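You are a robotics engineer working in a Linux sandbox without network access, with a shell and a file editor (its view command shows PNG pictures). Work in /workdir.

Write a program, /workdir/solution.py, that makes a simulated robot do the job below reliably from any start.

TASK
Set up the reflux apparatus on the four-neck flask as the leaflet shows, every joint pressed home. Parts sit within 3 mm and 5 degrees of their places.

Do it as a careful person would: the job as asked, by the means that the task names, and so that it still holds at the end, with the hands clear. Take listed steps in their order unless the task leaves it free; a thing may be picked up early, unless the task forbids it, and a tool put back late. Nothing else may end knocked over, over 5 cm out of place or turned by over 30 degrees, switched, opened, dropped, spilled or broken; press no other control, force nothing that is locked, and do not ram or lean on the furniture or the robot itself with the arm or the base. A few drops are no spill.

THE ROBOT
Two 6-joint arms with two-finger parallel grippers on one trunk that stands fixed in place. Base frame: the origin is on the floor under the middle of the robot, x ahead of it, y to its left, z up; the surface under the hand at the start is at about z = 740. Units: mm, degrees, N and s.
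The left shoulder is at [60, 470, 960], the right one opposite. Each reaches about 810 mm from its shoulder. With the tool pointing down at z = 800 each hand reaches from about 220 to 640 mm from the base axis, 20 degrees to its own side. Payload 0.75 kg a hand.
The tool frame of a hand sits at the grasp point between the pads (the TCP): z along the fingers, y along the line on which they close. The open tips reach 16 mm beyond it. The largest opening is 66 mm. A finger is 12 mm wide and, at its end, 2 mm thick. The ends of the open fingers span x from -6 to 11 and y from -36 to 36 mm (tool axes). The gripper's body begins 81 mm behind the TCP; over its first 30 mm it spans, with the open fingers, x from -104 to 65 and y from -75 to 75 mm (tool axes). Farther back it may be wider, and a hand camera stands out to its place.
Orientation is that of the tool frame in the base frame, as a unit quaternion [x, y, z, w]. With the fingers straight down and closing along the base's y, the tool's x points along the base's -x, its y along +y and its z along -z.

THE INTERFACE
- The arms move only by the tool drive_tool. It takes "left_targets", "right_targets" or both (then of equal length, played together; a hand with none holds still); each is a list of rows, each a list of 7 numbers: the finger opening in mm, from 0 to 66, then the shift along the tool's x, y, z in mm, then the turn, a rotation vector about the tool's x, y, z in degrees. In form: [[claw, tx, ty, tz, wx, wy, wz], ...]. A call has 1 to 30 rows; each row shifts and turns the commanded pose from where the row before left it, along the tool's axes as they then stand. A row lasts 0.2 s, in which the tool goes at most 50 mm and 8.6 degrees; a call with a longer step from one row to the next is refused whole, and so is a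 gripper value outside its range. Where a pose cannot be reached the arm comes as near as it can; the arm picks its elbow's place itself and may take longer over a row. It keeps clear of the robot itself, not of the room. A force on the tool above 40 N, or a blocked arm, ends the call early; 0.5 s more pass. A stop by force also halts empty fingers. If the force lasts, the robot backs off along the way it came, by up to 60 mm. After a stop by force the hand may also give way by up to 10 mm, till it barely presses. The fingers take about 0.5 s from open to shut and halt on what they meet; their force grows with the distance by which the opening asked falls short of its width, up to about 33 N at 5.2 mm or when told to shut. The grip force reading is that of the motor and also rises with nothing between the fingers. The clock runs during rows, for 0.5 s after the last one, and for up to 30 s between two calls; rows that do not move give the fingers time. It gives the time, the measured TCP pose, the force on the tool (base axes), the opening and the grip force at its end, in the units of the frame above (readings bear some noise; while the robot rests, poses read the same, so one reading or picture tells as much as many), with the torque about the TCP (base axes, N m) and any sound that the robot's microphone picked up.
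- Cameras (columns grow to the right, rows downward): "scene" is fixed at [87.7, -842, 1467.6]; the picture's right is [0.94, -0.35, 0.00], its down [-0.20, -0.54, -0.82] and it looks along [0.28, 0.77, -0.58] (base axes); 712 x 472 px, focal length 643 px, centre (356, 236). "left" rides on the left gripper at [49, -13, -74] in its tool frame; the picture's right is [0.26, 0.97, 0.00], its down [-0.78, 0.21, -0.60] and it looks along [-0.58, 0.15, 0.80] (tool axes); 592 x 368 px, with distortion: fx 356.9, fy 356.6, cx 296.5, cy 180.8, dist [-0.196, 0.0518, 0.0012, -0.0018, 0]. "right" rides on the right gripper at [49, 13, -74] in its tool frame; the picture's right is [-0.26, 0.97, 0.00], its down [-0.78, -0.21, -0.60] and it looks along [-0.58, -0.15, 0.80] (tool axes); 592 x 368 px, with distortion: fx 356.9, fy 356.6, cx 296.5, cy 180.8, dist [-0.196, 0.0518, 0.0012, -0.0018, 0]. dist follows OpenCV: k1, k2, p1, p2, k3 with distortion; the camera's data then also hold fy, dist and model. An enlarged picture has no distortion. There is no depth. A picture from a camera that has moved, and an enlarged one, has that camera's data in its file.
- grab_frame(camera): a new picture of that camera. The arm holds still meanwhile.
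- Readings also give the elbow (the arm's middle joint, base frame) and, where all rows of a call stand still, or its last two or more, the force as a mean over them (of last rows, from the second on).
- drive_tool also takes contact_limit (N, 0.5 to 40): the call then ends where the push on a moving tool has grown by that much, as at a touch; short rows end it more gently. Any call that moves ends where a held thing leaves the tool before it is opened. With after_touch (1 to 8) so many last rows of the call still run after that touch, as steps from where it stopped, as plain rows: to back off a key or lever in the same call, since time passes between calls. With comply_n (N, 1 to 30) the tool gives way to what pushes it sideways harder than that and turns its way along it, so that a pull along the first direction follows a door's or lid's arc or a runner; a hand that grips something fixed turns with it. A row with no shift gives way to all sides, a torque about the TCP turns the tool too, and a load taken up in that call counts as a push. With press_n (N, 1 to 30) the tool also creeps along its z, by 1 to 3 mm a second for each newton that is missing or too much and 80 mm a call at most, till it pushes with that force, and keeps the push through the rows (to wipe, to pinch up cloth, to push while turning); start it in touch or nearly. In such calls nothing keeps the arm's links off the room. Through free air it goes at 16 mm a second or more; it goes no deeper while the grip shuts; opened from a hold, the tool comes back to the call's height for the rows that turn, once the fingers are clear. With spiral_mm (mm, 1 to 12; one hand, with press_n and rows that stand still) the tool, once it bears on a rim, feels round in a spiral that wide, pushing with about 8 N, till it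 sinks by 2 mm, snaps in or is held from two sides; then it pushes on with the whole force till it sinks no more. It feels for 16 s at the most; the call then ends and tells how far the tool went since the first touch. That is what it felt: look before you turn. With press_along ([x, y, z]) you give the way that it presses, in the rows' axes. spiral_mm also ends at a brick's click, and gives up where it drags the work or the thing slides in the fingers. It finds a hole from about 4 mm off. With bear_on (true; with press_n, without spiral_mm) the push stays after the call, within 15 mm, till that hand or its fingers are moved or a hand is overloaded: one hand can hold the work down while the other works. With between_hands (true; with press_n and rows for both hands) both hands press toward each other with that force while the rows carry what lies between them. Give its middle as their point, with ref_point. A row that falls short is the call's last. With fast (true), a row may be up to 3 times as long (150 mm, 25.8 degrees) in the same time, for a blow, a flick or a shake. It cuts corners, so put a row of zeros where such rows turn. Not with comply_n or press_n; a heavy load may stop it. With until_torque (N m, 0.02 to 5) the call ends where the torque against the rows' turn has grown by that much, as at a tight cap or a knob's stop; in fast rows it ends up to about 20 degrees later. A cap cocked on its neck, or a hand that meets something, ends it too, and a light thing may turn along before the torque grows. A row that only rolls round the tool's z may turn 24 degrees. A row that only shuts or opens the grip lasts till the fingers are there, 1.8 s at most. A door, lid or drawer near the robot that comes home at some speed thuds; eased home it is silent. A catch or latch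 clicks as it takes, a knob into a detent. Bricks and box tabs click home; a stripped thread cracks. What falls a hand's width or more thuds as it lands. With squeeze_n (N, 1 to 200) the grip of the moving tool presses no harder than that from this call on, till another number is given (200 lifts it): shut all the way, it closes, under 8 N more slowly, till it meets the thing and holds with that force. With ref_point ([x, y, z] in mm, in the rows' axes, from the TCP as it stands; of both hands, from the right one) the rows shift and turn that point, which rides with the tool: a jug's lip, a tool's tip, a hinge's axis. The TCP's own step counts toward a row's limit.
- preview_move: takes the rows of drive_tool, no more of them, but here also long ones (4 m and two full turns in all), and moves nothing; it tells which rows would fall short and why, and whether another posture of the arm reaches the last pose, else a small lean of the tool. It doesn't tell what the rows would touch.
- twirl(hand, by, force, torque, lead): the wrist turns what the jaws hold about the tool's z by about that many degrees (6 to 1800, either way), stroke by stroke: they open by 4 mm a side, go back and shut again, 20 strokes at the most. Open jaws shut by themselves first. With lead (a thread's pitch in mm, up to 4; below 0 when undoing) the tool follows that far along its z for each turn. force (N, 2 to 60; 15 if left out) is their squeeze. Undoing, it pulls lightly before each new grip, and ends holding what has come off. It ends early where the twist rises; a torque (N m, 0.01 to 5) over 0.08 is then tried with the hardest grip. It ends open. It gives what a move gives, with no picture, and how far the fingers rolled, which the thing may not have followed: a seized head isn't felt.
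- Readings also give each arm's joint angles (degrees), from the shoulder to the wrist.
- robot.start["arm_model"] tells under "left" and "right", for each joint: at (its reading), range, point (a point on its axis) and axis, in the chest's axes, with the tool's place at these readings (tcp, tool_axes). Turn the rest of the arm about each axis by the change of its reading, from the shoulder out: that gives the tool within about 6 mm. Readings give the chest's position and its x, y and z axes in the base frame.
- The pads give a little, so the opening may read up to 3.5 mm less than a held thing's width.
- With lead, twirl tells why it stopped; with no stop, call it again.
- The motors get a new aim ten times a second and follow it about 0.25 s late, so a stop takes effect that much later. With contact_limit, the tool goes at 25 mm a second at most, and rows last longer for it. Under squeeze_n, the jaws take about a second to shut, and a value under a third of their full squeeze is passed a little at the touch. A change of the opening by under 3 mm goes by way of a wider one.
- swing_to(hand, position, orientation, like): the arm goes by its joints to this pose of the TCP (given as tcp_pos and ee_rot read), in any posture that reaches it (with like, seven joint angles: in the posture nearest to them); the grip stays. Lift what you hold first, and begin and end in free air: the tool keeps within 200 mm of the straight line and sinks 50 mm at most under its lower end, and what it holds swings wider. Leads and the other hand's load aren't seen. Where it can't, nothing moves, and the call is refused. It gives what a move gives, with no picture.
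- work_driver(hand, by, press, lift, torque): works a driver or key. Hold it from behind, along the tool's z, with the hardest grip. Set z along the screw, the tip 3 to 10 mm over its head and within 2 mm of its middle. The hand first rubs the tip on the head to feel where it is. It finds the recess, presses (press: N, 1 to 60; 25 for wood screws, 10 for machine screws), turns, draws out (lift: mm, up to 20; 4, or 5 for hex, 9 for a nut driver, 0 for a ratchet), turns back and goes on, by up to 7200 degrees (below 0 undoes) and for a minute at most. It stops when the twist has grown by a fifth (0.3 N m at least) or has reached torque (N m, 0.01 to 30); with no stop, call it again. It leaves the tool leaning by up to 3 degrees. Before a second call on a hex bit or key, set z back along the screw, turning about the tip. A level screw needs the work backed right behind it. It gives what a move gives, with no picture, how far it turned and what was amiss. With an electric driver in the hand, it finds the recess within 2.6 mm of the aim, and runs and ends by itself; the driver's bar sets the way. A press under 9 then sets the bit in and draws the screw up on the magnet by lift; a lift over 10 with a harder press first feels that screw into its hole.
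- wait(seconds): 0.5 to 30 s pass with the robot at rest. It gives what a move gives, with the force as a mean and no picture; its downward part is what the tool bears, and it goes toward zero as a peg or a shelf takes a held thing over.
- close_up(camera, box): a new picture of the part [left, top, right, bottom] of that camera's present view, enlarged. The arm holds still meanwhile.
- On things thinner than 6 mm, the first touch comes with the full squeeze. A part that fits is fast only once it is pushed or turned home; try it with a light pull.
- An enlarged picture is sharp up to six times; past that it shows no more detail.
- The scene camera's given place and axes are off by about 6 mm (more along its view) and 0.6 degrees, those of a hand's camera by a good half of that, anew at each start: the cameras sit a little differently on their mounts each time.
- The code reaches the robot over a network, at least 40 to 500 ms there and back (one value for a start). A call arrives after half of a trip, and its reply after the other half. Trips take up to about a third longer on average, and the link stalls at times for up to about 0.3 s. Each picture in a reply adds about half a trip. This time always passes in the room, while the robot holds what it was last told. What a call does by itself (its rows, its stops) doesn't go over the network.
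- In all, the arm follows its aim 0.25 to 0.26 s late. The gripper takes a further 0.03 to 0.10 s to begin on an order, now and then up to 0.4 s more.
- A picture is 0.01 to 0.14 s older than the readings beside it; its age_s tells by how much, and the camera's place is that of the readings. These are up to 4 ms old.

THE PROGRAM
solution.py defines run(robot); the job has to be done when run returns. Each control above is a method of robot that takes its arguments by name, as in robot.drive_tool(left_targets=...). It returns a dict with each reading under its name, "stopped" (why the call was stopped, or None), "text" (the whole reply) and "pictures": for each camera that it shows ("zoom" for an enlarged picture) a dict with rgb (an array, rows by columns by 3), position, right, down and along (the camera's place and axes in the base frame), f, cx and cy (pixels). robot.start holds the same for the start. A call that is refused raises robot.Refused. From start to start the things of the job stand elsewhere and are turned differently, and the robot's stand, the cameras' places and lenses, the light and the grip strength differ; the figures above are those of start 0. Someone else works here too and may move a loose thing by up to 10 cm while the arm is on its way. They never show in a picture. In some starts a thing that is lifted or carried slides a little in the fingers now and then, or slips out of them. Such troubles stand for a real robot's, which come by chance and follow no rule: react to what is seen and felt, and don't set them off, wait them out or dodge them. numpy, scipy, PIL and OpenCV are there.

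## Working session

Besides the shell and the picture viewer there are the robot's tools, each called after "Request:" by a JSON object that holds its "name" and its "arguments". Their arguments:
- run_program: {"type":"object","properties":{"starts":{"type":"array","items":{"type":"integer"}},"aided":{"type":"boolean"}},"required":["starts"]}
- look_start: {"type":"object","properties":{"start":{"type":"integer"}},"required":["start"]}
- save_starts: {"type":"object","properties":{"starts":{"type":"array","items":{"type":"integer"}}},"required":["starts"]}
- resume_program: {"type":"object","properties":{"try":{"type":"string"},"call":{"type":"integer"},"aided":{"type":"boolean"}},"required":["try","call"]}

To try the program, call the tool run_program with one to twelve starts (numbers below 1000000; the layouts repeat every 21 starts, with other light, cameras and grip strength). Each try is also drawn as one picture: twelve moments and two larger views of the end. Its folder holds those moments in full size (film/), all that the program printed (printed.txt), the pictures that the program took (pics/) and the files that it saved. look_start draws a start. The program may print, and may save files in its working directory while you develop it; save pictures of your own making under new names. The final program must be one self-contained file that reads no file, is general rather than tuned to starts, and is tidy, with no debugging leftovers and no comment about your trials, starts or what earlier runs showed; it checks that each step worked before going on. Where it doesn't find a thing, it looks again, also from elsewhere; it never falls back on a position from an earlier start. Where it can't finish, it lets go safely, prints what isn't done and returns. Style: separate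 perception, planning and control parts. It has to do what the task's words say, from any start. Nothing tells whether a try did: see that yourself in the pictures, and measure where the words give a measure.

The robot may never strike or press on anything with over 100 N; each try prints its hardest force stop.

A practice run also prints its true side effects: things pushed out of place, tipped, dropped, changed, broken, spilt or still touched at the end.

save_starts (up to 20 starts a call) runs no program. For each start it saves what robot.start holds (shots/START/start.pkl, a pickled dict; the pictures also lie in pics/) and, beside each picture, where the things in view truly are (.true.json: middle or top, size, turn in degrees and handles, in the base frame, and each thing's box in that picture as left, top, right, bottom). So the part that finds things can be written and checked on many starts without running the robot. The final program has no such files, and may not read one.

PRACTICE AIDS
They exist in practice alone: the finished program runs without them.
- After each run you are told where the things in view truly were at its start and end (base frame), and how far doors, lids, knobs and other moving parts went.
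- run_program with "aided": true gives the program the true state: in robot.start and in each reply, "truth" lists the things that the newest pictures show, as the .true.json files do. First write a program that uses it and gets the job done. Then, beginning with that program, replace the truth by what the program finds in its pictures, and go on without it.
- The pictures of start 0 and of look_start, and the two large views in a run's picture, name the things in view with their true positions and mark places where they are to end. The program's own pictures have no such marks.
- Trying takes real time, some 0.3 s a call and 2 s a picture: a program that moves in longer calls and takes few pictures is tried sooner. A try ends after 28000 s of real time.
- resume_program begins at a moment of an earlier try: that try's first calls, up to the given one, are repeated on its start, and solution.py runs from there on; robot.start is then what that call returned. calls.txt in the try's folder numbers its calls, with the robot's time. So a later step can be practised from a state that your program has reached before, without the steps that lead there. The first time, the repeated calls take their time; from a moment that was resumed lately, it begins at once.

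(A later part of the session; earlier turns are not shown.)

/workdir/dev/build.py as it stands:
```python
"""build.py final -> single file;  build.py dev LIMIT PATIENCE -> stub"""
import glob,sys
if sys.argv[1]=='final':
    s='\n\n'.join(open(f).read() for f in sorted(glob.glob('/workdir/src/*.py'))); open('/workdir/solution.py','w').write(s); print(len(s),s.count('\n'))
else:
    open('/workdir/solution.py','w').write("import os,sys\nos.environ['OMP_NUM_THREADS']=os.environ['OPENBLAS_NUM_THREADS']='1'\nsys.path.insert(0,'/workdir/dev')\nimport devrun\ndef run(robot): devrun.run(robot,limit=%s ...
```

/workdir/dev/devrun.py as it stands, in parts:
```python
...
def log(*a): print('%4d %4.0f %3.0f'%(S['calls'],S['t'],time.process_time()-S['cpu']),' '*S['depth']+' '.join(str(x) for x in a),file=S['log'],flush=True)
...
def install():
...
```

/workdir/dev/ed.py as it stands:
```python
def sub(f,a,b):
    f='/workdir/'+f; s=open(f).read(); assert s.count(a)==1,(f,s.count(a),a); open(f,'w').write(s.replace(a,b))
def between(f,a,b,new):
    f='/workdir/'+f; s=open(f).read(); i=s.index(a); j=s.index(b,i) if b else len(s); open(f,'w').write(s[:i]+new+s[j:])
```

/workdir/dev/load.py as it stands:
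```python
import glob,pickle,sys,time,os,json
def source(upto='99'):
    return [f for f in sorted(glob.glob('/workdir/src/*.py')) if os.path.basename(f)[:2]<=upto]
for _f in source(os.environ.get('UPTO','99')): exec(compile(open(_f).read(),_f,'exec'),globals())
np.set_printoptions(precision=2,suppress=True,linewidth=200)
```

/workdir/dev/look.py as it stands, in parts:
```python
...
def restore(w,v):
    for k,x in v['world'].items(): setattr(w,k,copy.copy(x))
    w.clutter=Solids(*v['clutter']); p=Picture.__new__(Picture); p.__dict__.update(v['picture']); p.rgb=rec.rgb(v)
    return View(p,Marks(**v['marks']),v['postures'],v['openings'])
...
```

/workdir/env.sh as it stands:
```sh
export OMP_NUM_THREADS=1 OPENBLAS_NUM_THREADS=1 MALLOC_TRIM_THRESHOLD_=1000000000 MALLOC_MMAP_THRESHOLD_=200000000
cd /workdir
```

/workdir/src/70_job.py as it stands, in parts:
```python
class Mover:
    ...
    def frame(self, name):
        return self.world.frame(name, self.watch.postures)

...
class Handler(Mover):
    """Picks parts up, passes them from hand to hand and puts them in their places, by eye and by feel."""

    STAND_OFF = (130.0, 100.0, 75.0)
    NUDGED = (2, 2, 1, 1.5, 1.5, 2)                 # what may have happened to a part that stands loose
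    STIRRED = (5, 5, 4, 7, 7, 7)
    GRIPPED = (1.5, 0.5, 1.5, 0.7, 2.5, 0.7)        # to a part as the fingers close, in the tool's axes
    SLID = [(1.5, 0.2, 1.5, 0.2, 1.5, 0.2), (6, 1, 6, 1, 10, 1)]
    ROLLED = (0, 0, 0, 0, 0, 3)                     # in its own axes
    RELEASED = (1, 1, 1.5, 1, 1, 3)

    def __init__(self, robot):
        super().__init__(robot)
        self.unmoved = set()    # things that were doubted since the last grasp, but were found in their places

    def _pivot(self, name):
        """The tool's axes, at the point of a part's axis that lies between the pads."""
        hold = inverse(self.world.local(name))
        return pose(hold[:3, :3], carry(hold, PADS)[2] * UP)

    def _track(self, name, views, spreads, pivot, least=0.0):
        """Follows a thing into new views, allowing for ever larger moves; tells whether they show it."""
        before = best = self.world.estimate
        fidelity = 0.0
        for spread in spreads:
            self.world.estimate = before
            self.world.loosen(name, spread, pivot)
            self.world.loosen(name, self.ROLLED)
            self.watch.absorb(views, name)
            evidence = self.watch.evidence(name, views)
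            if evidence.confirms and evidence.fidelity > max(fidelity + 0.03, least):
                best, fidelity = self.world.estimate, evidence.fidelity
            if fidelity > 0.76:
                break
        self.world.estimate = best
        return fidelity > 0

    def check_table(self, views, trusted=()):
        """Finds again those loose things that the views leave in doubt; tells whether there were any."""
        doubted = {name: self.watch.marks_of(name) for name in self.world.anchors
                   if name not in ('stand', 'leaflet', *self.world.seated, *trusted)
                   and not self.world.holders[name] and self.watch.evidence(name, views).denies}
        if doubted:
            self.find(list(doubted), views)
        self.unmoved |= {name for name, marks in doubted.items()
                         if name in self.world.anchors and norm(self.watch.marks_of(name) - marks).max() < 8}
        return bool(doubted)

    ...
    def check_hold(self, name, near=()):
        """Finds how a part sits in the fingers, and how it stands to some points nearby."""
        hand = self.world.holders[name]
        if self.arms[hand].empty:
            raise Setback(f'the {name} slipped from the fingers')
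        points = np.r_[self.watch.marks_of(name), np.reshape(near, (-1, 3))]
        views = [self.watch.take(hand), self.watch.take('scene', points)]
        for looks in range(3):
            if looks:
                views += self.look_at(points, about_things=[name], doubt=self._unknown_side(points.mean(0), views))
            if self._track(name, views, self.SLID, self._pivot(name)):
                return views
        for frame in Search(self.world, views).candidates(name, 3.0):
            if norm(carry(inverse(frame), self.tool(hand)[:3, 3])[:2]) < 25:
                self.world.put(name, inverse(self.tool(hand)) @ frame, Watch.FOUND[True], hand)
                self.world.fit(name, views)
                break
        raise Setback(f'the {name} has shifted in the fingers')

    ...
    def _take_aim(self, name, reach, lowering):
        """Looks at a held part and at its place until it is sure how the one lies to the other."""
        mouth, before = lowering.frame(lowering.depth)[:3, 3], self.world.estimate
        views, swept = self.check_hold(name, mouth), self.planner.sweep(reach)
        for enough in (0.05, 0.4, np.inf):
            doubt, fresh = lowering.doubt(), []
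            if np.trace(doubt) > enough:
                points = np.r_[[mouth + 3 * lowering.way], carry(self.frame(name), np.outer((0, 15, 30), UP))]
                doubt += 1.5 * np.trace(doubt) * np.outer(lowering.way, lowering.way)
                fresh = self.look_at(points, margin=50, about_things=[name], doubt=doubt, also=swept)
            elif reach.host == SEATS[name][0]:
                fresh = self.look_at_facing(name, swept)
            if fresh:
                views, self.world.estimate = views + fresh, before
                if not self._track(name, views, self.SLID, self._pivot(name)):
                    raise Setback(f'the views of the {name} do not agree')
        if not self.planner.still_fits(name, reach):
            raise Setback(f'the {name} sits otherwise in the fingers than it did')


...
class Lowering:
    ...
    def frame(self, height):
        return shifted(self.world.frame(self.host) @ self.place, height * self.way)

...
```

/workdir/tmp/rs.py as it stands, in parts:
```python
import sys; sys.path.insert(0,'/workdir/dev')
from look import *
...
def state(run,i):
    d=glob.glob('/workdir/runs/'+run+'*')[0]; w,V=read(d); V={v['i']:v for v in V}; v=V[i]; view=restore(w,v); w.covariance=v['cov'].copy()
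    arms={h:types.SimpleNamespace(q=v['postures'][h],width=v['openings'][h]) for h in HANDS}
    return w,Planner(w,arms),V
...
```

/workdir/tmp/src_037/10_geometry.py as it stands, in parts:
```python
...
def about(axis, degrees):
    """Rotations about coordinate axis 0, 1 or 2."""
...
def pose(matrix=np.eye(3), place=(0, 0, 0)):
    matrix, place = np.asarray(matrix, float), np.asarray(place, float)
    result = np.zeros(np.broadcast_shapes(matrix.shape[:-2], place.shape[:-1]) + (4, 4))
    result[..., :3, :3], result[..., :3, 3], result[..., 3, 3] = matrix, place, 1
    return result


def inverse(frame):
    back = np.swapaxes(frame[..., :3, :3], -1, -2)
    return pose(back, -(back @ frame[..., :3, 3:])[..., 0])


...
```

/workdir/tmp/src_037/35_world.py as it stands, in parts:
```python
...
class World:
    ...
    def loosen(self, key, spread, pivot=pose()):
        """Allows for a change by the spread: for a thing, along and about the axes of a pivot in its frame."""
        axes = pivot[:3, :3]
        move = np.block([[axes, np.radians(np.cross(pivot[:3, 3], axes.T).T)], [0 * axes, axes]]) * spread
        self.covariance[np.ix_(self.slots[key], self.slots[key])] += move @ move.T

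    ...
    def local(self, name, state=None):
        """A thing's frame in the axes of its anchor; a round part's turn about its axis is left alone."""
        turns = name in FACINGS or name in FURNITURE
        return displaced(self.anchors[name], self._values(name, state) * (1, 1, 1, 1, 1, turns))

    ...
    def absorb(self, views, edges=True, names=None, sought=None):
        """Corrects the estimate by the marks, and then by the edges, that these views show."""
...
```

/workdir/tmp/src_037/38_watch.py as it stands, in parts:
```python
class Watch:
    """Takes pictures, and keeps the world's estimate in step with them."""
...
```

```bash
cd /workdir && sed -n 330,560p src/70_job.py
```

```text
def centred(local):
    """A part's frame in the tool's axes, once the pads have pressed its axis into their middle."""
    axis = local[:3, 2]
    between = local[:3, 3] + axis * ((PADS - local[:3, 3]) @ axis)
    turn = rotation(np.degrees(np.cross(axis, unit(axis * (1, 0, 1)))))
    return pose(turn @ local[:3, :3], between * (1, 0, 1) + turn @ (local[:3, 3] - between))


class Lowering:
    """The way of a held part down into a place. Heights are mm above where it is to end."""

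    RIM = np.array([12, 7, 4, 1.5, -1, -3, -5.5, -8])   # mm above the mouth at which the tip is steered
    LAG = 6.5                                           # mm by which the tip may trail before it counts as caught
    PRESS = 9.0                                         # mm by which the command may go beyond the seat

    def __init__(self, mover, name, reach):
        self.mover, self.world, self.name, self.hand, self.host = mover, mover.world, name, reach.hand, reach.host
        self.place = inverse(self.world.frame(reach.host)) @ reach.frame
        self.way, self.top = unit(reach.lift), norm(reach.lift)
        self.depth = self.top - HOVER

    def frame(self, height):
        return shifted(self.world.frame(self.host) @ self.place, height * self.way)

    def tool(self, height):
        return self.frame(height) @ inverse(self.world.local(self.name))

    def offset(self):
        """The tip's height, and how far it lies aside."""
        offset = self.mover.frame(self.name)[:3, 3] - self.frame(0)[:3, 3]
        return offset @ self.way, norm(offset - self.way * (offset @ self.way))

    def doubt(self):
        """The covariance of how far the tip lies aside from the mouth."""
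        mouth = carry(inverse(self.world.frame(self.host)), self.frame(self.depth)[:3, 3])
        postures, across = self.mover.watch.postures, np.eye(3) - np.outer(self.way, self.way)
        return self.world.doubt(lambda states: (self.world.frame(self.name, postures, states)[:, :3, 3]
                                                - carry(self.world.frame(self.host, state=states), mouth)) @ across)

    def _step(self, height):
        """Sends the tip to a height, and tells by how much it trails."""
        arm, kinematics, free = self.mover.arms[self.hand], self.world.kinematics(self.hand), height > self.depth + 1
        if self.offset()[0] - height > 12 or norm(gap(self.mover.tool(self.hand), self.tool(height))[3:]) > 3:
            arm.line(kinematics, self.tool(height), pace=6, free=free)
        else:
            arm.edge(kinematics, self.tool(height), self.world.local(self.name)[:3, 3], free)
        if arm.empty:
            raise Setback(f'the {self.name} slipped from the fingers')
        return self.offset()[0] - height

    def descend(self):
        entry = self.depth + self.RIM
        further = np.linspace(entry[-1], 4, int(entry[-1] / (7 if self.depth < 60 else 11)) + 2)[1:]
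        for height in (*entry, *further):
            if height >= 4 and not self.mover.body.snapped and self._step(height) > self.LAG:
                raise Setback(f'the {self.name} caught on its way in')

    def set_down(self):
        for height in (1.5, 0, -1.5):
            if self._step(height) > 2:
                return

    def press(self):
        for height in np.arange(1.5, -self.PRESS - 1, -1.5):
            if not self.mover.body.snapped:
                self._step(height)
        if not self.mover.body.snapped:
            raise Setback(f'the {self.name} did not snap home')


class Job(Handler):
    """Takes the leaflet's steps in their order, and goes over again what did not work."""

    PATIENCE = 40       # moves without a part coming home
    ASKEW = 3.0         # degrees by which barbs and handle may point off their way

    def __init__(self, robot):
        super().__init__(robot)
        self.aside, self.reviewed = None, {}    # the part to set aside, and the places for which that was decided
        self.origin, self.misses = pose(), 0    # where the held part came from, and how often its hold has failed
        self.passes, self.presses = 0, 0
        self.turned = []                        # the parts that were taken out again to be turned

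    @property
    def todo(self):
        return [name for name in SEATS if name not in self.world.seated]

    def faced(self, name):
        return name in FACINGS and self.passes < 3

    def _missing(self, name, views):
        """Whether a seated part is not to be seen in its place, from afar or from near."""
        if not self.watch.evidence(name, views).refutes:
            return False
        return self.watch.evidence(name, self.look_at(self.watch.marks_of(name), about_things=[name])).refutes

    def _askew(self, name):
        """Whether a seated part faces too far off the way that it should."""
        for _ in range(2):
            if views := self.look_at_facing(name):
                self.watch.absorb(views)
        return name in FACINGS and abs(self.planner.turn_off_seat(name)) > self.ASKEW

    def _reopen(self, name, reason='may have come loose'):
        print(f'The {name} {reason}.')
        self.world.put(name, self.frame(name), self.NUDGED)

    def _look_over(self):
        """Brings the places of all things up to date, and ticks off a part that is heard and seen to be home."""
        views, due = self.overview(), self.todo[0]
        for name in self.todo:
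            self.world.loosen(name, np.array(self.NUDGED) / 3, pose(place=PARTS[name].middle * UP))
        self.watch.absorb(views)
        if self.body.snapped and self.planner.in_socket(due):
            self.world.fasten(due, self.planner.snapped_frame(due))
            self.body.snapped, self.passes, self.presses, self.planner.tried = False, 0, 0, []
        for name in [name for name in SEATS if name in self.world.seated and self._missing(name, views)]:
            self._reopen(name)
        if due in self.world.seated and self.turned.count(due) < 3 and self._askew(due):
            self._reopen(due, 'faces the wrong way')
            self.turned, self.presses = self.turned + [due], -1
        if due in self.world.seated:
            print(f'The {due} is home.')
        self.check_table(views)
        return views

    def _next_part(self):
        places = {name: self.watch.marks_of(name)[:2] for name in self.todo}
        if any(name not in self.reviewed or norm(places[name] - self.reviewed[name]).max() > 8 for name in places):
            self.aside, self.reviewed = self.planner.in_the_way(self.todo), places
        return self.aside or self.todo[0]

    def fetch(self):
        """Picks up the next part, or one that has to be set aside first."""
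        views = self._look_over()
        if not self.todo:
            return
        name = self._next_part()
        reach = self.planner.picking(name, self.faced(name), not self.aside)
        if reach is None:
            self.reviewed = {}
            self.find([name, *(second for second in FURNITURE if second not in self.world.anchors)], views)
            raise Setback(f'no hand gets at the {name}')
        self.origin, self.misses = reach.frame, 0
        self.planner.tried.append(reach)
        if name == self.todo[0] and self.planner.in_socket(name):
            self.presses += 1
            if self.presses % 3:
                return self.press(name, reach)
        return self.pick(name, reach)

    def deliver(self, name):
        """Brings a held part home, or a step nearer to it."""
        faced, homeward = self.faced(name), name != self.aside and name == self.todo[0]
        reach = homeward and self.misses < 3 and self.planner.seating(name, faced)
        if reach:
            self.misses += 1
            self.planner.tried.append(reach)
            return self.put(name, reach, home=True)
        self.passes, self.misses = self.passes + homeward, 0
        pair = homeward and self.planner.handover(name, faced)
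        reach = None if pair and pair[1].direct else self.planner.resting(name, self.todo, faced, self.origin)
        if reach and (reach.direct or not pair):
            self.reviewed = {}
            return self.put(name, reach, home=False)
        if pair := pair or self.planner.handover(name, faced):
            return self.hand_over(name, *pair)
        raise Setback(f'there is no place to bring the {name} to')

    def recover(self, name, hand):
        """Looks for a part that has slipped from a hand."""
        frame = self.frame(name)
        self.world.put(name, shifted(frame, (TABLE - frame[2, 3]) * UP), np.ones(6))
        self.arms[hand].grip(30)
        self.find([name], self.watch.overview())

    def advance(self):
        if 'stand' not in self.world.anchors:
            return self.survey()
        if self.body.popped and self.world.seated:
            self.body.popped, place = False, self.planner.seat(self.todo[0])[:3, 3]
            self._reopen(min(self.world.seated, key=lambda name: norm(self.watch.marks_of(name) - place).min()))
        for hand, arm in self.arms.items():
            if arm.claw == 0 and not self.held(hand):
                self._withdraw(hand, arm.width + Assessor.SPARES[1])
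        for hand in HANDS:
            if name := self.held(hand):
                return self.recover(name, hand) if self.arms[hand].empty else self.deliver(name)
        if lacking := [name for name in PARTS if name not in self.world.anchors]:
            return self.find(lacking, self.watch.overview())
        return self.fetch()

    def retire(self, hand):
        """Sets down what a hand still holds, and takes the hand out of the way."""
        name = self.held(hand)
        if name and not self.arms[hand].empty:
            reach = self.planner.resting(name, [name], False, pose())
            if reach is None:
                raise Setback(f'there is no place to set the {name} down')
            self.put(name, reach, home=False)
        self.park(hand)

    @staticmethod
    def attempt(step, *arguments):
        """Whether a step goes through."""
        try:
            step(*arguments)
        except (Setback, ValueError) as setback:
            print(f'Going over it again: {setback}.')
            return False
        return True

    def run(self):
        moves, most = 0, 0
        while self.todo and moves < self.PATIENCE:
            self.attempt(self.advance)
            moves = 0 if len(self.world.seated) > most else moves + 1
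            most = max(most, len(self.world.seated))
        for hand in HANDS:
            for _ in range(4):
                if self.attempt(self.retire, hand):
                    break
        faults = [f'the {name} is not home' for name in self.todo]
        faults += [f'the {name} faces the wrong way' for name in FACINGS
                   if name in self.world.seated and abs(self.planner.turn_off_seat(name)) > 5]
        print(f"Not done: {', '.join(faults)}." if faults else 'The apparatus is set up.')


def run(robot):
    Job(robot).run()
```

```bash
cd /workdir && cat src/35_world.py src/38_watch.py
```

```text
# --------------------------------------------------------------------------
# Perception: where everything is
# --------------------------------------------------------------------------
@dataclass
class Evidence:
    """For a thing's pose: the marks that should show, that do, and that lie elsewhere;
    the points of its outline that should show, and those that lie on an edge."""
    due: int = 0
    shown: int = 0
    stray: int = 0
    outline: int = 0
    traced: float = 0.0

    def __add__(self, other):
        return Evidence(*np.add(astuple(self), astuple(other)))

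    @property
    def fidelity(self):
        return (self.traced + 5) / (self.outline + 10)

    @property
    def merit(self):
        return self.fidelity + 0.3 * self.shown / max(self.due, 1)

    @property
    def confirms(self):
        if self.shown >= max(2, 0.3 * self.due, self.stray):
            return self.fidelity >= 0.5
        return self.fidelity > 0.66 and self.stray <= self.shown + 1

    @property
    def denies(self):
        return self.fidelity < 0.5 and self.shown < 0.3 * self.due and (self.due >= 4 or self.stray >= 2)

    @property
    def refutes(self):
        return self.fidelity < 0.45 and self.shown < 0.3 * self.due and self.due >= 2


class World:
    """One joint estimate, with its covariance, of the arms' errors, the cameras' places and the things' poses.

    Each has a slot of six numbers. Those of a thing displace its anchor, which is a frame in base
    axes; in the tool's axes while a hand holds the thing; in the stand's axes once it is seated.
    """

    ARM_SPREADS = {'base': (5, 2.5, 1.2, 0.3, 0.35, 0.1), 'joints': (1, 0.6, 0.6, 2.7, 2.2, 2.7),
                   'camera': (2.8, 2.8, 4, 0.3, 0.3, 0.3)}
    SCENE_SPREAD = (5, 5, 9, 0.5, 0.5, 0.5)
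    SHAKE = (0.3, 0.3, 0.3, 0.06, 0.06, 0.06)       # of one picture's viewpoint
    MISFIT = (0.2, 0.2, 0.2, 0.2, 0.2, 0.3)         # of a shape's fit in one picture
    PLAY = (0.25, 0.25, 0.4, 0.2, 0.2, 3)           # of a seated part about its seat
    MARK_ROUNDS = (1.5, 0.8, 0.4, 0.2, 0.1, 0)      # shares of the doubt within which marks are paired
    EDGE_ROUNDS = (2.0, 1.6, 1.2, 1.0)              # mm within which edges are sought

    def __init__(self, start):
        self.nominal = {hand: Kinematics(start, hand) for hand in HANDS}
        keys = [*itertools.product(HANDS, self.ARM_SPREADS), 'scene', *SHAPES]
        self.slots = {key: np.arange(6 * i, 6 * i + 6) for i, key in enumerate(keys)}
        self.mean, self.covariance = np.zeros(6 * len(keys)), np.eye(6 * len(keys))
        self.cameras = {name: Picture(name, data).stated for name, data in start['pictures'].items()}
        for hand in HANDS:
            self.cameras[hand] = inverse(stated_tool(start, hand)) @ self.cameras[hand]
        self.restart()

    def restart(self):
        self.anchors, self.holders, self.seated, self.clutter = {}, {}, set(), Solids()
        self.spreads = np.ones(len(self.mean))
        self._reset('scene', self.SCENE_SPREAD)
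        for hand, (kind, spread) in itertools.product(HANDS, self.ARM_SPREADS.items()):
            self._reset((hand, kind), spread)

    @property
    def estimate(self):
        return self.mean.copy(), self.covariance.copy()

    @estimate.setter
    def estimate(self, values):
        self.mean, self.covariance = (some.copy() for some in values)

    def widen(self):
        """Keeps the estimate but gives up the trust in it, so that the same views can be used again."""
        self.covariance = np.diag(self.spreads ** 2)

    def _reset(self, key, spread):
        slot = self.slots[key]
        self.mean[slot] = self.covariance[slot] = self.covariance[:, slot] = 0
        self.spreads[slot], self.covariance[slot, slot] = spread, np.square(spread)

    def put(self, name, anchor, spread, holder=None):
        """Starts a thing's estimate afresh; the spread is in mm and degrees along its own axes."""
        self.anchors[name], self.holders[name] = anchor, holder
        self.seated.discard(name)
        self._reset(name, spread)

    def fasten(self, name, frame):
        """Makes a part that has snapped home one with the stand."""
        self.put(name, inverse(self.frame('stand')) @ frame, self.PLAY)
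        self.seated.add(name)

    def loosen(self, key, spread, pivot=pose()):
        """Allows for a change by the spread: for a thing, along and about the axes of a pivot in its frame."""
        axes = pivot[:3, :3]
        move = np.block([[axes, np.radians(np.cross(pivot[:3, 3], axes.T).T)], [0 * axes, axes]]) * spread
        self.covariance[np.ix_(self.slots[key], self.slots[key])] += move @ move.T

    def forget(self, name):
        self.anchors.pop(name, None)
        self.holders.pop(name, None)
        self.seated.discard(name)

    def _values(self, key, state):
        return (self.mean if state is None else state)[..., self.slots[key]]

    def kinematics(self, hand, state=None):
        return self.nominal[hand].corrected(self._values((hand, 'base'), state), self._values((hand, 'joints'), state))

    def mount(self, hand, state=None):
        return displaced(self.cameras[hand], self._values((hand, 'camera'), state))

    def eye(self, camera, postures, state=None):
        if camera == 'scene':
            return displaced(self.cameras[camera], self._values(camera, state))
        return self.kinematics(camera, state).forward(postures[camera]) @ self.mount(camera, state)

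    def local(self, name, state=None):
        """A thing's frame in the axes of its anchor; a round part's turn about its axis is left alone."""
        turns = name in FACINGS or name in FURNITURE
        return displaced(self.anchors[name], self._values(name, state) * (1, 1, 1, 1, 1, turns))

    def frame(self, name, postures=None, state=None):
        hand, local = self.holders[name], self.local(name, state)
        if name in self.seated:
            return self.local('stand', state) @ local
        return self.kinematics(hand, state).forward(postures[hand]) @ local if hand else local

    def doubt(self, function):
        """The covariance of a function of the state."""
        values = function(self.mean + 0.01 * np.eye(len(self.mean) + 1)[:, 1:])
        slopes = 100 * (values[1:] - values[0])
        return slopes.T @ self.covariance @ slopes

    def solids(self, postures, without=()):
        return sum((SHAPES[name].solids.at(self.frame(name, postures)) for name in self.anchors if name not in without),
                   self.clutter)

    def screens(self, camera, postures, openings, without=()):
        """Whatever can hide something from a camera."""
        solids = self.solids(postures, without)
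        for hand in HANDS:
            kinematics, q = self.kinematics(hand), postures[hand]
            gripper = (finger_solids if hand == camera else gripper_solids)(hand, openings[hand])
            solids += gripper.at(kinematics.forward(q)) + link_solids(kinematics, q)
        return solids

    def _sightings(self, views, names, state):
        """Each view with each thing, the thing's pose in the camera, and that pose's slopes by the state."""
        states = state + 0.01 * np.eye(len(state) + 1)[:, 1:]
        for i, view in enumerate(views):
            shake = states[:, len(self.mean) + 6 * i:][:, :6]
            eyes = displaced(self.eye(view.picture.camera, view.postures, states), shake)
            for name in names:
                if view.picture.shows(carry(inverse(eyes[0]) @ self.frame(name, view.postures, state),
                                            SHAPES[name].mark_points), -40).any():
                    relative = inverse(eyes) @ self.frame(name, view.postures, states)
                    step = 100 * (inverse(relative[0]) @ relative[1:] - np.eye(4))
                    slopes = np.c_[step[:, :3, 3], np.degrees(step[:, [2, 0, 1], [1, 2, 0]])].T
                    yield (i, name), eyes[0], relative[0], slopes

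    def _pull(self, lines, relative):
        """The normal equations by which lines displace a thing, weakened by the misfit."""
        seen, normals = carry(relative, lines[:, :3]), lines[:, 3:5]
        offsets = (normals * seen[:, :2]).sum(1) / seen[:, 2]
        push = np.c_[normals, -offsets] / seen[:, 2:] @ relative[:3, :3]
        slopes = np.c_[push, np.radians(np.cross(lines[:, :3], push))]
        weighted = slopes.T * lines[:, 6]
        normal = weighted @ slopes
        weaken = np.linalg.inv(np.eye(6) + normal * np.square(self.MISFIT))
        return weaken @ normal, weaken @ weighted @ (lines[:, 5] - offsets)

    @staticmethod
    def _mark_doubts(shape, covariance):
        """By how many mm a thing's marks may lie off, for a covariance of its pose."""
        levers = np.radians(np.cross(np.eye(3), shape.mark_points[:, None]))
        slopes = np.concatenate([np.broadcast_to(np.eye(3), levers.shape), levers], 1)
        return np.sqrt(np.einsum('nik,ij,njk->n', slopes, covariance, slopes))

    def _outline(self, view, eye, name, relative):
        screens = self.screens(view.picture.camera, view.postures, view.openings)
        return visible_outline(view.picture, eye, SHAPES[name], eye @ relative, screens)

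    def _grope(self, name, views, state, spread, normal):
        """The change of a thing's estimate, within a spread, that lays its outline best on the views' edges."""
        maps, slot, rng = [], self.slots[name], np.random.default_rng(0)
        for (i, _), eye, relative, slopes in self._sightings(views, [name], state):
            outline = self._outline(views[i], eye, name, relative)
            if len(outline[0]) > 5:
                maps.append((EdgeMap(views[i].picture, relative, *outline), slopes[:, slot].T))
        changes, axes = np.zeros((1, 6)), np.linalg.cholesky(spread).T
        for slack, width in ((1.2, 1.6), (0.8, 0.5), (0.6, 0.2), (0.5, 0.08)):
            scatter = rng.normal(size=(1500, 6)) @ axes * width * rng.uniform(0.3, 1, (1500, 1))
            changes = np.r_[changes, changes[rng.integers(len(changes), size=len(scatter))] + scatter]
            merits = sum(edges.merits(changes @ slopes, slack) for edges, slopes in maps)
            merits = merits / 3 - 3 * np.log1p(((changes @ normal) * changes).sum(1) / 6)
            changes = changes[np.argsort(-merits)[:25]]
        return changes[0]

    def absorb(self, views, edges=True, names=None, sought=None):
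        """Corrects the estimate by the marks, and then by the edges, that these views show."""
        prior = np.r_[self.mean, np.zeros(6 * len(views))]
        covariance = block_diag(self.covariance, np.diag(np.tile(np.square(self.SHAKE), len(views))))
        information, state, doubts, outlines = np.linalg.inv(covariance), prior.copy(), {}, {}
        for share, reach in [(share, 0) for share in self.MARK_ROUNDS] + [(0, r) for r in self.EDGE_ROUNDS * edges]:
            normal, pull = information.copy(), information @ (prior - state)
            for key, eye, relative, slopes in self._sightings(views, names or self.anchors, state):
                view, name, shape = views[key[0]], key[1], SHAPES[key[1]]
                if key not in doubts:
                    doubts[key] = self._mark_doubts(shape, slopes @ covariance @ slopes.T)
                lines = view.marks.of(shape).lines(shape, relative, share * doubts[key])
                marked = len(lines) and name != 'leaflet'
                if reach and (marked or self.holders[name] or name in ('stand', sought, *self.seated)):
                    if key not in outlines:
                        outlines[key] = self._outline(view, eye, name, relative)
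                    if len(outlines[key][0]):
                        lines = np.r_[lines, edge_lines(view.picture, relative, *outlines[key], reach)]
                weight, force = self._pull(lines, relative)
                normal += slopes.T @ (weight + weight.T) / 2 @ slopes
                pull += slopes.T @ force
            state += np.linalg.solve(normal, pull)
            self.mean = state[:len(self.mean)].copy()
            if sought and share == reach == 0:
                block = np.ix_(self.slots[sought], self.slots[sought])
                spread = np.linalg.inv(information[block])
                state[self.slots[sought]] += self._grope(sought, views, state, spread, normal[block])
                self.mean = state[:len(self.mean)].copy()
        covariance = np.linalg.inv(normal)[:len(self.mean), :len(self.mean)]
        self.covariance = (covariance + covariance.T) / 2

    def fit(self, name, views):
        """Corrects one thing alone, by views from which all else has been learnt before."""
        trial, slot = copy.copy(self), self.slots[name]
        trial.absorb(views, names=[name], sought=name)
        self.mean[slot], self.covariance[np.ix_(slot, slot)] = trial.mean[slot], trial.covariance[np.ix_(slot, slot)]

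    def vagueness(self, name):
        """By how many mm a thing's marks may lie off, as seen from the stand."""
        def points(states):
            return carry(inverse(self.local('stand', states)) @ self.local(name, states), SHAPES[name].mark_points)

        return np.sqrt(np.diag(self.doubt(lambda states: points(states).reshape(len(states), -1))).max())

    def turn_doubt(self, name, postures):
        """By how many degrees a part's turn about its axis is in doubt, as seen from the stand."""
        def turns(states):
            frames = inverse(self.local('stand', states)) @ self.frame(name, postures, states)
            return heading((inverse(frames[0]) @ frames)[:, None, :3, 0])

        return np.sqrt(self.doubt(turns)[0, 0])

    def evidence(self, name, view):
        """What a view says for and against a thing's being where it is thought to be."""
        shape, picture, frame = SHAPES[name], view.picture, self.frame(name, view.postures)
        eye = self.eye(picture.camera, view.postures)
        relative, marks = inverse(eye) @ frame, view.marks.of(shape)
        seen = carry(relative, shape.mark_points)
        if not picture.shows(seen, -40).any():
            return Evidence()
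        due = picture.shows(seen, 6) & (marks.focal > MarkFinder.COARSEST * seen[:, 2])
        screens = self.screens(picture.camera, view.postures, view.openings, without=[name])
        due &= in_sight(carry(frame, shape.mark_points), eye[:3, 3], screens, clear=3)
        shown = marks.merits(shape, relative, 1.0).max(1, initial=0) > 0.17
        apart, scale = marks.misses(shape, relative)
        stray = ((apart < 130 * scale) & (marks.scores > 0.6)).any(1) & ~shown & (name in PARTS)
        outline = visible_outline(picture, eye, shape, frame, screens + shape.solids.at(frame))
        clarity = trace(picture, relative, *outline, 0.6)[1] if len(outline[0]) and scale.max() > 0.7 else ()
        return Evidence((due | shown).sum(), shown.sum(), stray.sum(), len(clarity), np.sum(clarity))
class Watch:
    """Takes pictures, and keeps the world's estimate in step with them."""

    SCALE = 2.3                                 # pixels for each mm that an enlarged picture should have
    CREEP = (0.03, 0.03, 0.03, 0.06, 0.06, 0.06)    # degrees by which the joints' errors differ between postures
    FOUND = {True: (4, 4, 4, 4, 4, 12), False: (6, 6, 0.5, 0.1, 0.1, 3)}    # spread of a part, or of furniture

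    def __init__(self, body):
        start = body.robot.start
        self.body, self.world, self.finder = body, World(start), MarkFinder()
        self.lenses = {camera: Picture(camera, data) for camera, data in start['pictures'].items()}

    @property
    def postures(self):
        return {hand: arm.q for hand, arm in self.body.arms.items()}

    def _view(self, picture):
        openings = {hand: arm.width for hand, arm in self.body.arms.items()}
        return View(picture, self.finder.find(picture), self.postures, openings)

    def first_views(self):
        return [self._view(picture) for picture in self.lenses.values()]

    def _box(self, camera, points, margin):
        """The part of a camera's view that holds the points and is worth enlarging, or None."""
        lens, seen = self.lenses[camera], carry(inverse(self.world.eye(camera, self.postures)), points)
        pixels, scale = np.clip(lens.pixels(seen), 0, lens.size), lens.focal[0] / max(seen[:, 2].mean(), 1)
        zoom = min(*lens.size / (np.ptp(pixels, axis=0) + 2 * margin * scale), self.SCALE / scale, 6)
        half = lens.size / zoom / 2
        middle = np.clip((pixels.min(0) + pixels.max(0)) / 2, half, lens.size - half)
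        return [float(edge) for edge in (*middle - half, *middle + half)] if zoom > 1.25 else None

    def take(self, camera, points=None, margin=30.0):
        """A view from a camera, enlarged about the points if any are given."""
        box = None if points is None else self._box(camera, points, margin)
        if box:
            return self._view(Picture(camera, self.body.call('close_up', camera=camera, box=box)['pictures']['zoom']))
        return self._view(Picture(camera, self.body.call('grab_frame', camera=camera)['pictures'][camera]))

    def marks_of(self, name):
        return carry(self.world.frame(name, self.postures), SHAPES[name].mark_points)

    def overview(self):
        """Enlarged views of the whole work place from the scene camera."""
        middle = self.world.frame('stand')[1, 3] if 'stand' in self.world.anchors else -50
        bands = [np.transpose(combinations((260, 600), middle + np.array(span), (TABLE, TABLE + 150)))
                 for span in ((-330, -100), (-130, 100), (80, 380))]
        return [self.take('scene', corners, 0) for corners in bands]

    def absorb(self, views, sought=None):
        for hand in HANDS:
            self.world.loosen((hand, 'joints'), self.CREEP)
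        self.world.absorb(views, sought=sought)

    def evidence(self, name, views):
        return sum((self.world.evidence(name, view) for view in views), Evidence())

    def settles(self, name, views):
        """Whether the views leave no doubt about where a thing is."""
        if name not in self.world.anchors:
            return False
        each = [self.world.evidence(name, view) for view in views]
        total, telling = sum(each, Evidence()), sum(some.shown >= 2 and some.fidelity > 0.6 for some in each)
        well_seen = telling >= 2 and total.shown > 0.45 * total.due
        return name in FURNITURE or (well_seen and self.world.vagueness(name) < 1.5)

    def _place(self, name, frame, slack):
        self.world.put(name, frame, np.array(self.FOUND[name in PARTS]) * (slack / 4) ** 0.7)

    def recognise(self, name, views):
        """Places a thing afresh by the views, or else forgets it."""
        frames = [*Search(self.world, views).candidates(name, 3.0, least=1.0 if name in PARTS else 0.4)]
        if name in PARTS:
            frames += [frame @ pose(about(0, 180), PARTS[name].length * UP) for frame in frames[:2]]
        if name in self.world.anchors:
            frames.insert(1, self.world.frame(name))
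        best, merit = None, 0.0
        for frame in frames:
            self._place(name, frame, 3.0)
            self.world.fit(name, views)
            evidence = self.evidence(name, views)
            if evidence.confirms and evidence.merit > merit:
                best, merit = (frame, self.world.estimate), evidence.merit
            if merit > 0.92:
                break
        self.world.forget(name)
        if best:
            self._place(name, best[0], 3.0)
            self.world.estimate = best[1]

    def take_stock(self, views):
        """Starts the estimate afresh from views of the whole work place, whose cameras are still in doubt."""
        world = self.world
        world.restart()
        for names, slack, edges in ((['stand'], 16.0, False), (SHAPES, 8.0, False), (SHAPES, 4.0, True)):
            world.widen()
            for name in names:
                for frame in Search(world, views).candidates(name, slack)[:1] if name not in world.anchors else ():
                    self._place(name, frame, slack)
            if 'stand' not in world.anchors:
                return
            world.absorb(views, edges)
            for name in [name for name in world.anchors if name != 'stand' and not self.evidence(name, views).confirms]:
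                world.forget(name)
        for name in [name for name in SHAPES if name not in world.anchors]:
            self.recognise(name, views)
        world.clutter = Search(world, views).clutter(self.postures)
```

```bash
cd /workdir && . ./env.sh && cp -r src tmp/src_039 && python3 - <<'E'
import sys; sys.path.insert(0,'/workdir/dev')
from ed import *
sub('src/35_world.py','''        return self.mean.copy(), self.covariance.copy()
''','''        return self.mean.copy(), self.covariance.copy(), self.anchors.copy()
''')
sub('src/35_world.py','''        self.mean, self.covariance = (some.copy() for some in values)
''','''        self.mean, self.covariance, self.anchors = (some.copy() for some in values)
''')
sub('src/35_world.py','''    def forget(self, name):
''','''    def swing(self, name, pivot, angle):
        """Turns a thing about the y axis of a pivot in its frame."""
        pivot = self.local(name) @ pivot
        self.anchors[name] = pivot @ pose(about(1, angle)) @ inverse(pivot) @ self.anchors[name]

    def forget(self, name):
''')
between('src/70_job.py','    def _track(self, name, views, spreads, pivot, least=0.0):','    def check_table(','''    def _track(self, name, views, spreads, pivot, least=0.0, swings=()):
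        """Follows a thing into new views, allowing for ever larger moves; tells whether they show it."""
        before = best = self.world.estimate
        fidelity = 0.0
        for spread, swing in [(spread, 0) for spread in spreads] + [(spreads[-1], swing) for swing in swings]:
            self.world.estimate = before
            self.world.swing(name, pivot, swing)
            self.world.loosen(name, spread, pivot)
            self.world.loosen(name, self.ROLLED)
            self.watch.absorb(views, name)
            evidence = self.watch.evidence(name, views)
            bar = max(fidelity + 0.08, 0.66) if swing else max(fidelity + 0.03, least)
            if evidence.confirms and evidence.fidelity > bar:
                best, fidelity = self.world.estimate, evidence.fidelity
            if fidelity > 0.76:
                break
        self.world.estimate = best
        return fidelity > 0

''')
sub('src/70_job.py','''    ROLLED = (0, 0, 0, 0, 0, 3) ''','''    SWUNG = (25, -25, 50, -50)                      # degrees about the line on which the fingers close
    ROLLED = (0, 0, 0, 0, 0, 3) ''')
sub('src/70_job.py','''            if self._track(name, views, self.SLID, self._pivot(name)):
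                return views
''','''            if self._track(name, views, self.SLID, self._pivot(name), swings=self.SWUNG):
                return views
''')
sub('src/70_job.py','''                if not self._track(name, views, self.SLID, self._pivot(name)):
''','''                if not self._track(name, views, self.SLID, self._pivot(name), swings=self.SWUNG):
''')
E
cat tmp/rs.py; cat dev/devrun.py; grep -n "estimate" src/*.py dev/*.py | grep -v 95_
```

```text
import sys; sys.path.insert(0,'/workdir/dev')
from look import *
import devrun, types
def state(run,i):
    d=glob.glob('/workdir/runs/'+run+'*')[0]; w,V=read(d); V={v['i']:v for v in V}; v=V[i]; view=restore(w,v); w.covariance=v['cov'].copy()
    arms={h:types.SimpleNamespace(q=v['postures'][h],width=v['openings'][h]) for h in HANDS}
    return w,Planner(w,arms),V
if __name__=='__main__':
    w,p,V=state('027_start2017',43); print(p.parked)
    todo=list(SEATS)
    for k in range(3):
        t=time.time(); r=p.resting('thermometer',todo,False,upright(477,131,759,0)); print(devrun.desc(r),r.direct,time.time()-t)
    for f in sorted(glob.glob('runs/02[07]*/views.pkl'))[:20]:
        s=pickle.load(open(f,'rb')); w=World(s); arms={h:types.SimpleNamespace(q=np.zeros(6)) for h in HANDS}; p=Planner(w,arms); print(np.round(s['pictures']['scene']['position']),[p.parked[h][0] for h in HANDS],end='; ')
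"""dev harness: runs src/ with tracing into log.txt and labelled views into views.pkl"""
import load,functools,traceback
from load import *
NAMES={'red septum':'septum','thermometer adapter':'adapter','dropping funnel':'funnel','bulb condenser':'condenser','yellow thermometer':'thermometer','green stopper':'stopper','drying tube':'drying tube'}
S=dict(depth=0,t=0,calls=0,pics=0,job=None,truth={},views=[],cpu=time.process_time())
def log(*a): print('%4d %4.0f %3.0f'%(S['calls'],S['t'],time.process_time()-S['cpu']),' '*S['depth']+' '.join(str(x) for x in a),file=S['log'],flush=True)
def desc(r):
    if isinstance(r,Reach):
        z=r.hold[:3,2]; a=angle_between(z,-UP)*(1 if r.hold[2,0]<0 else -1); return '<%s h%.0f a%.0f o%.0f m%.1f %s %s q%s>'%(r.hand[0],(r.hold[2,3]+7*z[2]),a,r.opening,r.merit,r.host[:4],r.frame[:3,3].round().astype(int).tolist(),r.posture.round().astype(int).tolist())
    if isinstance(r,(str,bool,np.bool_)): return str(r)
    if isinstance(r,(float,int,np.floating)): return '%.1f'%r
    if isinstance(r,(list,tuple)) and r and isinstance(r[0],str): return ','.join(r)
    if isinstance(r,(list,tuple)) and r and isinstance(r[0],View): return 'v'+','.join(str(v.i) for v in r[-6:])
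    return ''
def trace(cls,name,after=None,quiet=False):
    f=getattr(cls,name)
    @functools.wraps(f)
    def g(self,*a,**k):
        if not quiet: log(name,*filter(None,map(desc,a)))
        S['depth']+=1
        try:
            r=f(self,*a,**k)
            if after: after(self,r,*a,**k)
            return r
        except Setback as e:
            if not getattr(e,'seen',0): log('!!',e); e.seen=1
            raise
        except ValueError as e:
            if not getattr(e,'seen',0): log('!! BUG',traceback.format_exc()); e.seen=1
            raise
        finally: S['depth']-=1
    setattr(cls,name,g)
def centre(name,F):
    off={'funnel':3.5,'condenser':10.5}.get(name,0); L=210 if name=='thermometer' else PARTS[name].length
    return carry(F,(0,off,L/2))
def errors(names=None):
    j=S['job']; E={n:centre(n,j.frame(n))-t['centre'] for n,t in S['truth'].items() if n in j.world.anchors}
    g=np.median(list(E.values()),0) if E else 0
    return ' '.join('%s%s'%(n[:4],(e-g).round().astype(int).tolist()) for n,e in E.items() if not names or n in names)+' gauge %s'%np.round(g)
class Tap:
    def __init__(s,robot): s.robot=robot; s.start=robot.start; s.Refused=robot.Refused; s.note(robot.start)
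    def note(s,r):
        S['t']=r.get('time',S['t'])
        for t in r.get('truth') or []:
            if t['name'] in NAMES: S['truth'][NAMES[t['name']]]=t
    def __getattr__(s,name):
        def call(**kw):
            S['calls']+=1
            if S['calls']>S['limit'] or os.path.exists('/workdir/STOP') or os.path.exists('STOP'): raise TimeoutError
            r=getattr(s.robot,name)(**kw); s.note(r); S['last']=r
            pickle.dump(dict(n=S['calls'],name=name,kw=kw,r={k:v for k,v in r.items() if k not in('pictures','truth','text')},want=S.pop('want',None)),S['c']); S['c'].flush()
            extra=[l for l in r.get('text','').split('\n') if l.startswith('heard') or 'reach' in l or 'short' in l]
            if extra or r.get('stopped'): log('#',name,r.get('stopped'),extra)
            return r
        return call
def flush_views(watch):
    w=watch.world
    for v in S['views']:
        pickle.dump(dict(i=v.i,cam=v.picture.camera,jpg=cv2.imencode('.jpg',v.picture.rgb[...,::-1],[cv2.IMWRITE_JPEG_QUALITY,96,cv2.IMWRITE_JPEG_SAMPLING_FACTOR,cv2.IMWRITE_JPEG_SAMPLING_FACTOR_444])[1],
            picture={k:x for k,x in v.picture.__dict__.items() if k not in('rgb','tones')},marks=v.marks.__dict__,postures=v.postures,openings=v.openings,call=v.call,truth=v.truth,
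            world={k:copy.copy(getattr(w,k)) for k in('mean','anchors','holders','seated')},sd=np.sqrt(np.diag(w.covariance)),cov=w.covariance.copy(),clutter=(w.clutter.frames,w.clutter.sizes)),S['f'])
    S['f'].flush(); S['views']=[]
def install():
    def viewed(self,v,*a): v.i=S['pics']; v.call=S['calls']; v.truth=(S.get('last') or {}).get('truth'); S['pics']+=1; S['views'].append(v)
    trace(Watch,'_view',viewed,True)
    f=Arm._send
    def send(self,aims):
        if 'stand' in S['job'].world.anchors and S['job'].surveyed: flush_views(S['job'].watch)
        return f(self,aims)
    fo=Arm.follow
    def follow(self,path,free=True): S['want']=dict(hand=self.hand,q0=self.q.copy(),path=np.array(path),aim=self.aim.copy(),side=self.side.copy(),free=free); return fo(self,path,free)
    Arm.follow=follow
    gr=Arm.grip
    def grip(self,o):
        j=S['job']; n=S.get('picking'); at=lambda:(inverse(j.frame(n))@j.tool(self.hand))[:3,3].round(1)
        a=o==0 and at(); gr(self,o)
        if o==0: log('close',S['hold'][:3,3].round(1),a,at())
    Arm.grip=grip
    ap=Handler._approach
    def approach(s,n,r): S['picking']=n; S['hold']=r.hold; return ap(s,n,r)
    Handler._approach=approach
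    Arm._send=send; Job.surveyed=False
    def surveyed(self,r): self.surveyed=True; log(errors())
    trace(Mover,'survey',surveyed)
    trace(Watch,'take_stock',lambda s,r,v:log('lacks',[n for n in SHAPES if n not in s.world.anchors],errors()))
    trace(Mover,'find',lambda s,r,names,*a,**k:log(errors(names)))
    trace(Mover,'look_at',lambda s,r,*a,**k:log('look_at',[(v.i,v.picture.camera) for v in r]),True)
    trace(Handler,'_track',lambda s,r,name,views,*a:log('track',name,r,desc(views),*['%d/%d/%d %d:%.2f;'%(*astuple(e)[:4],e.fidelity) for v in views for e in [s.world.evidence(name,v)]],errors([name]) if S['truth'] else ''),True)
    for n in('pick','put','hand_over','press'): trace(Handler,n)
    trace(Handler,'_grasp',lambda s,r,name,reach:log('width %.1f of %.1f'%(s.arms[reach.hand].width,reach.width)),True)
    trace(Handler,'_take_aim',lambda s,r,name,reach,l:log('aim sd %.2f'%np.sqrt(np.trace(l.doubt())),'change',gap(reach.frame@reach.hold,l.tool(0)).round(1)),True)
    trace(Planner,'in_the_way',lambda s,r,t:log('in_the_way',r),True)
    def stepped(s,r,h): S.setdefault('steps',[]).append('%.0f:%.1f/%.1f'%(h,r,s.offset()[1]))
    trace(Lowering,'_step',stepped,True)
    def lg(s,*a):
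        if S.get('steps'): log('descend',*S.pop('steps'),'F',np.round(S['last'].get('left_ft_force',0)),np.round(S['last'].get('right_ft_force',0)))
    lt=Handler._let_go
    def let_go(s,*a): lg(s); return lt(s,*a)
    Handler._let_go=let_go
    pt=Handler.put
    def put(s,*a,**k):
        try: return pt(s,*a,**k)
        finally: lg(s)
    Handler.put=put
    trace(Job,'_look_over',lambda s,r:log('over',desc(r),*['%s %.1f/%.1f'%(n[:4],*s.planner.off_seat(n)) for n in SEATS if s.planner.in_socket(n)]),True)
    trace(Job,'advance',quiet=True)
def run(robot,hook=None,limit=1500,patience=None):
    if os.path.exists('/workdir/STOP'): os.remove('/workdir/STOP')
    S['limit']=limit; Job.PATIENCE=patience or Job.PATIENCE
    S['log']=open('log.txt','w'); S['c']=open('calls.pkl','wb'); S['f']=open('views.pkl','wb'); pickle.dump({k:v if k!='pictures' else {c:{a:(b if a!='rgb' else np.zeros(b.shape,'u1')) for a,b in p.items()} for c,p in v.items()} for k,v in robot.start.items()},S['f'])
    install(); job=S['job']=Job(Tap(robot))
    try: hook(job) if hook else job.run()
    except TimeoutError: log('limit')
    except Exception: log(traceback.format_exc()); print(traceback.format_exc()[-600:])
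    finally: flush_views(job.watch); log('end pics',S['pics'])
src/35_world.py:41:    """One joint estimate, with its covariance, of the arms' errors, the cameras' places and the things' poses.
src/35_world.py:74:    def estimate(self):
src/35_world.py:77:    @estimate.setter
src/35_world.py:78:    def estimate(self, values):
src/35_world.py:82:        """Keeps the estimate but gives up the trust in it, so that the same views can be used again."""
src/35_world.py:91:        """Starts a thing's estimate afresh; the spread is in mm and degrees along its own axes."""
src/35_world.py:198:        """The change of a thing's estimate, within a spread, that lays its outline best on the views' edges."""
src/35_world.py:214:        """Corrects the estimate by the marks, and then by the edges, that these views show."""
src/38_watch.py:2:    """Takes pictures, and keeps the world's estimate in step with them."""
src/38_watch.py:83:                best, merit = (frame, self.world.estimate), evidence.merit
src/38_watch.py:89:            self.world.estimate = best[1]
src/38_watch.py:92:        """Starts the estimate afresh from views of the whole work place, whose cameras are still in doubt."""
src/70_job.py:165:        before = best = self.world.estimate
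src/70_job.py:168:            self.world.estimate = before
src/70_job.py:176:                best, fidelity = self.world.estimate, evidence.fidelity
src/70_job.py:179:        self.world.estimate = best
src/70_job.py:315:        mouth, before = lowering.frame(lowering.depth)[:3, 3], self.world.estimate
src/70_job.py:326:                views, self.world.estimate = views + fresh, before
dev/look.py:1:"""python3 dev/look.py run i j k ...: views with the estimate and the found marks drawn in"""
dev/tasklabels.py:1:"""marks of the task views whose estimate agrees with the truth -> marks.pkl"""
```

```bash
cd /workdir && . ./env.sh && python3 - <<'E'
import sys; sys.path.insert(0,'/workdir/dev')
from ed import *
sub('dev/devrun.py',"lambda s,r,name,views,*a:log('track'","lambda s,r,name,views,*a,**k:log('track'")
E
cat > tmp/swing.py <<'E'
import sys; sys.path.insert(0,'/workdir/tmp')
from rs import *
def test(run,i,ids):
    w,p,V=state(run,i)
    name=[n for n,h in w.holders.items() if h][0]
    w2,_,_=state(run,i)
    views=[restore(w2,V[k]) for k in ids]
    h=Handler.__new__(Handler); h.world=w; h.watch=Watch.__new__(Watch); h.watch.world=w
    a=w.local(name); before=w.estimate
    for sw in ((),Handler.SWUNG):
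        w.estimate=before; t=time.process_time()
        r=h._track(name,views,Handler.SLID,h._pivot(name),swings=sw)
        e=h.watch.evidence(name,views)
        print(run,name,sw,r,'%.2f'%e.fidelity,e.shown,e.due,gap(a,w.local(name)).round(1),'%.1fs'%(time.process_time()-t))
test('039_start2167',40,[41,42]); test('039_start2167',40,[41,42,43]); test('038_start2146',62,[63,64])
E
python3 tmp/swing.py; cat tmp/plan_a.log
```

```text
039_start2167 condenser () True 0.60 3.0 7.0 [-106.7    7.5  -85.4   -2.3  -41.7   -0.2] 0.7s
039_start2167 condenser (25, -25, 50, -50) True 0.76 4.0 6.0 [ -61.5    9.  -113.1   -1.7  -42.7   -1.8] 2.1s
039_start2167 condenser () False 0.19 0.0 13.0 [0. 0. 0. 0. 0. 0.] 1.2s
039_start2167 condenser (25, -25, 50, -50) True 0.70 5.0 9.0 [ -60.3    9.8 -112.5   -0.4  -41.4   -3.3] 3.3s
038_start2146 funnel () True 0.60 11.0 14.0 [79.5  0.5 38.2 -0.9 27.1  0.7] 0.8s
038_start2146 funnel (25, -25, 50, -50) True 0.75 10.0 14.0 [81.3 -0.2 38.  -0.4 29.   0.5] 2.4s
1008 18 [] 
```

```bash
cd /workdir && sleep 280; cat tmp/plan_a.log; tail -2 tmp/e.log
```

```text
1008 18 [] 
1009 60 [] funn r h164 a-40 m21.9 REST rack [ 294. -231.] 1 True | ther r h163 a-70 m15.3 REST stand [263. 256.] 0 True
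1010 38 [] adap r h17 a-90 m8.1 REST stand [ 294. -139.] 0 True | cond l h120 a-50 m24.4 >>r h59 a-70 m8.4/8.2
1011 17 [] 
1012 29 [] stop r h35 a20 m10.8 REST rack [ 360. -188.] 1 True
1013 16 [] 
1014 14 [] 
1015 62 [] funn r h166 a70 m20.8 REST rack [ 514. -400.] 1 True | dryi r h57 a-40 m20.2 REST rack [ 346. -400.] 1 True
1016 18 [] 
1017 14 [] 
21000 5354 0.351 held 0.85 seated 0.94 inverted 0.86 recall 0.919 median 1.17 p90 3.09 false/pic 2.96
24001 5907 0.348 held 0.86 seated 0.93 inverted 0.86 recall 0.923 median 1.12 p90 3.02 false/pic 3.01
```

```bash
cd /workdir && . ./env.sh && sleep 45; cat tmp/plan_a.log | tail -2; python3 dev/build.py dev 850 14 && cat solution.py && python3 -c "import sys; sys.path.insert(0,'/workdir/dev'); import devrun; devrun.install()" && echo ok
```

```text
1018 47 [] dryi r h58 a-20 m21.3 REST rack [ 482. -420.] 1 True | funn r h167 a20 m24.2 >>l h88 a-70 m8.2/7.9
1019 17 [] 
import os,sys
os.environ['OMP_NUM_THREADS']=os.environ['OPENBLAS_NUM_THREADS']='1'
sys.path.insert(0,'/workdir/dev')
import devrun
def run(robot): devrun.run(robot,limit=850,patience=14)
ok
```

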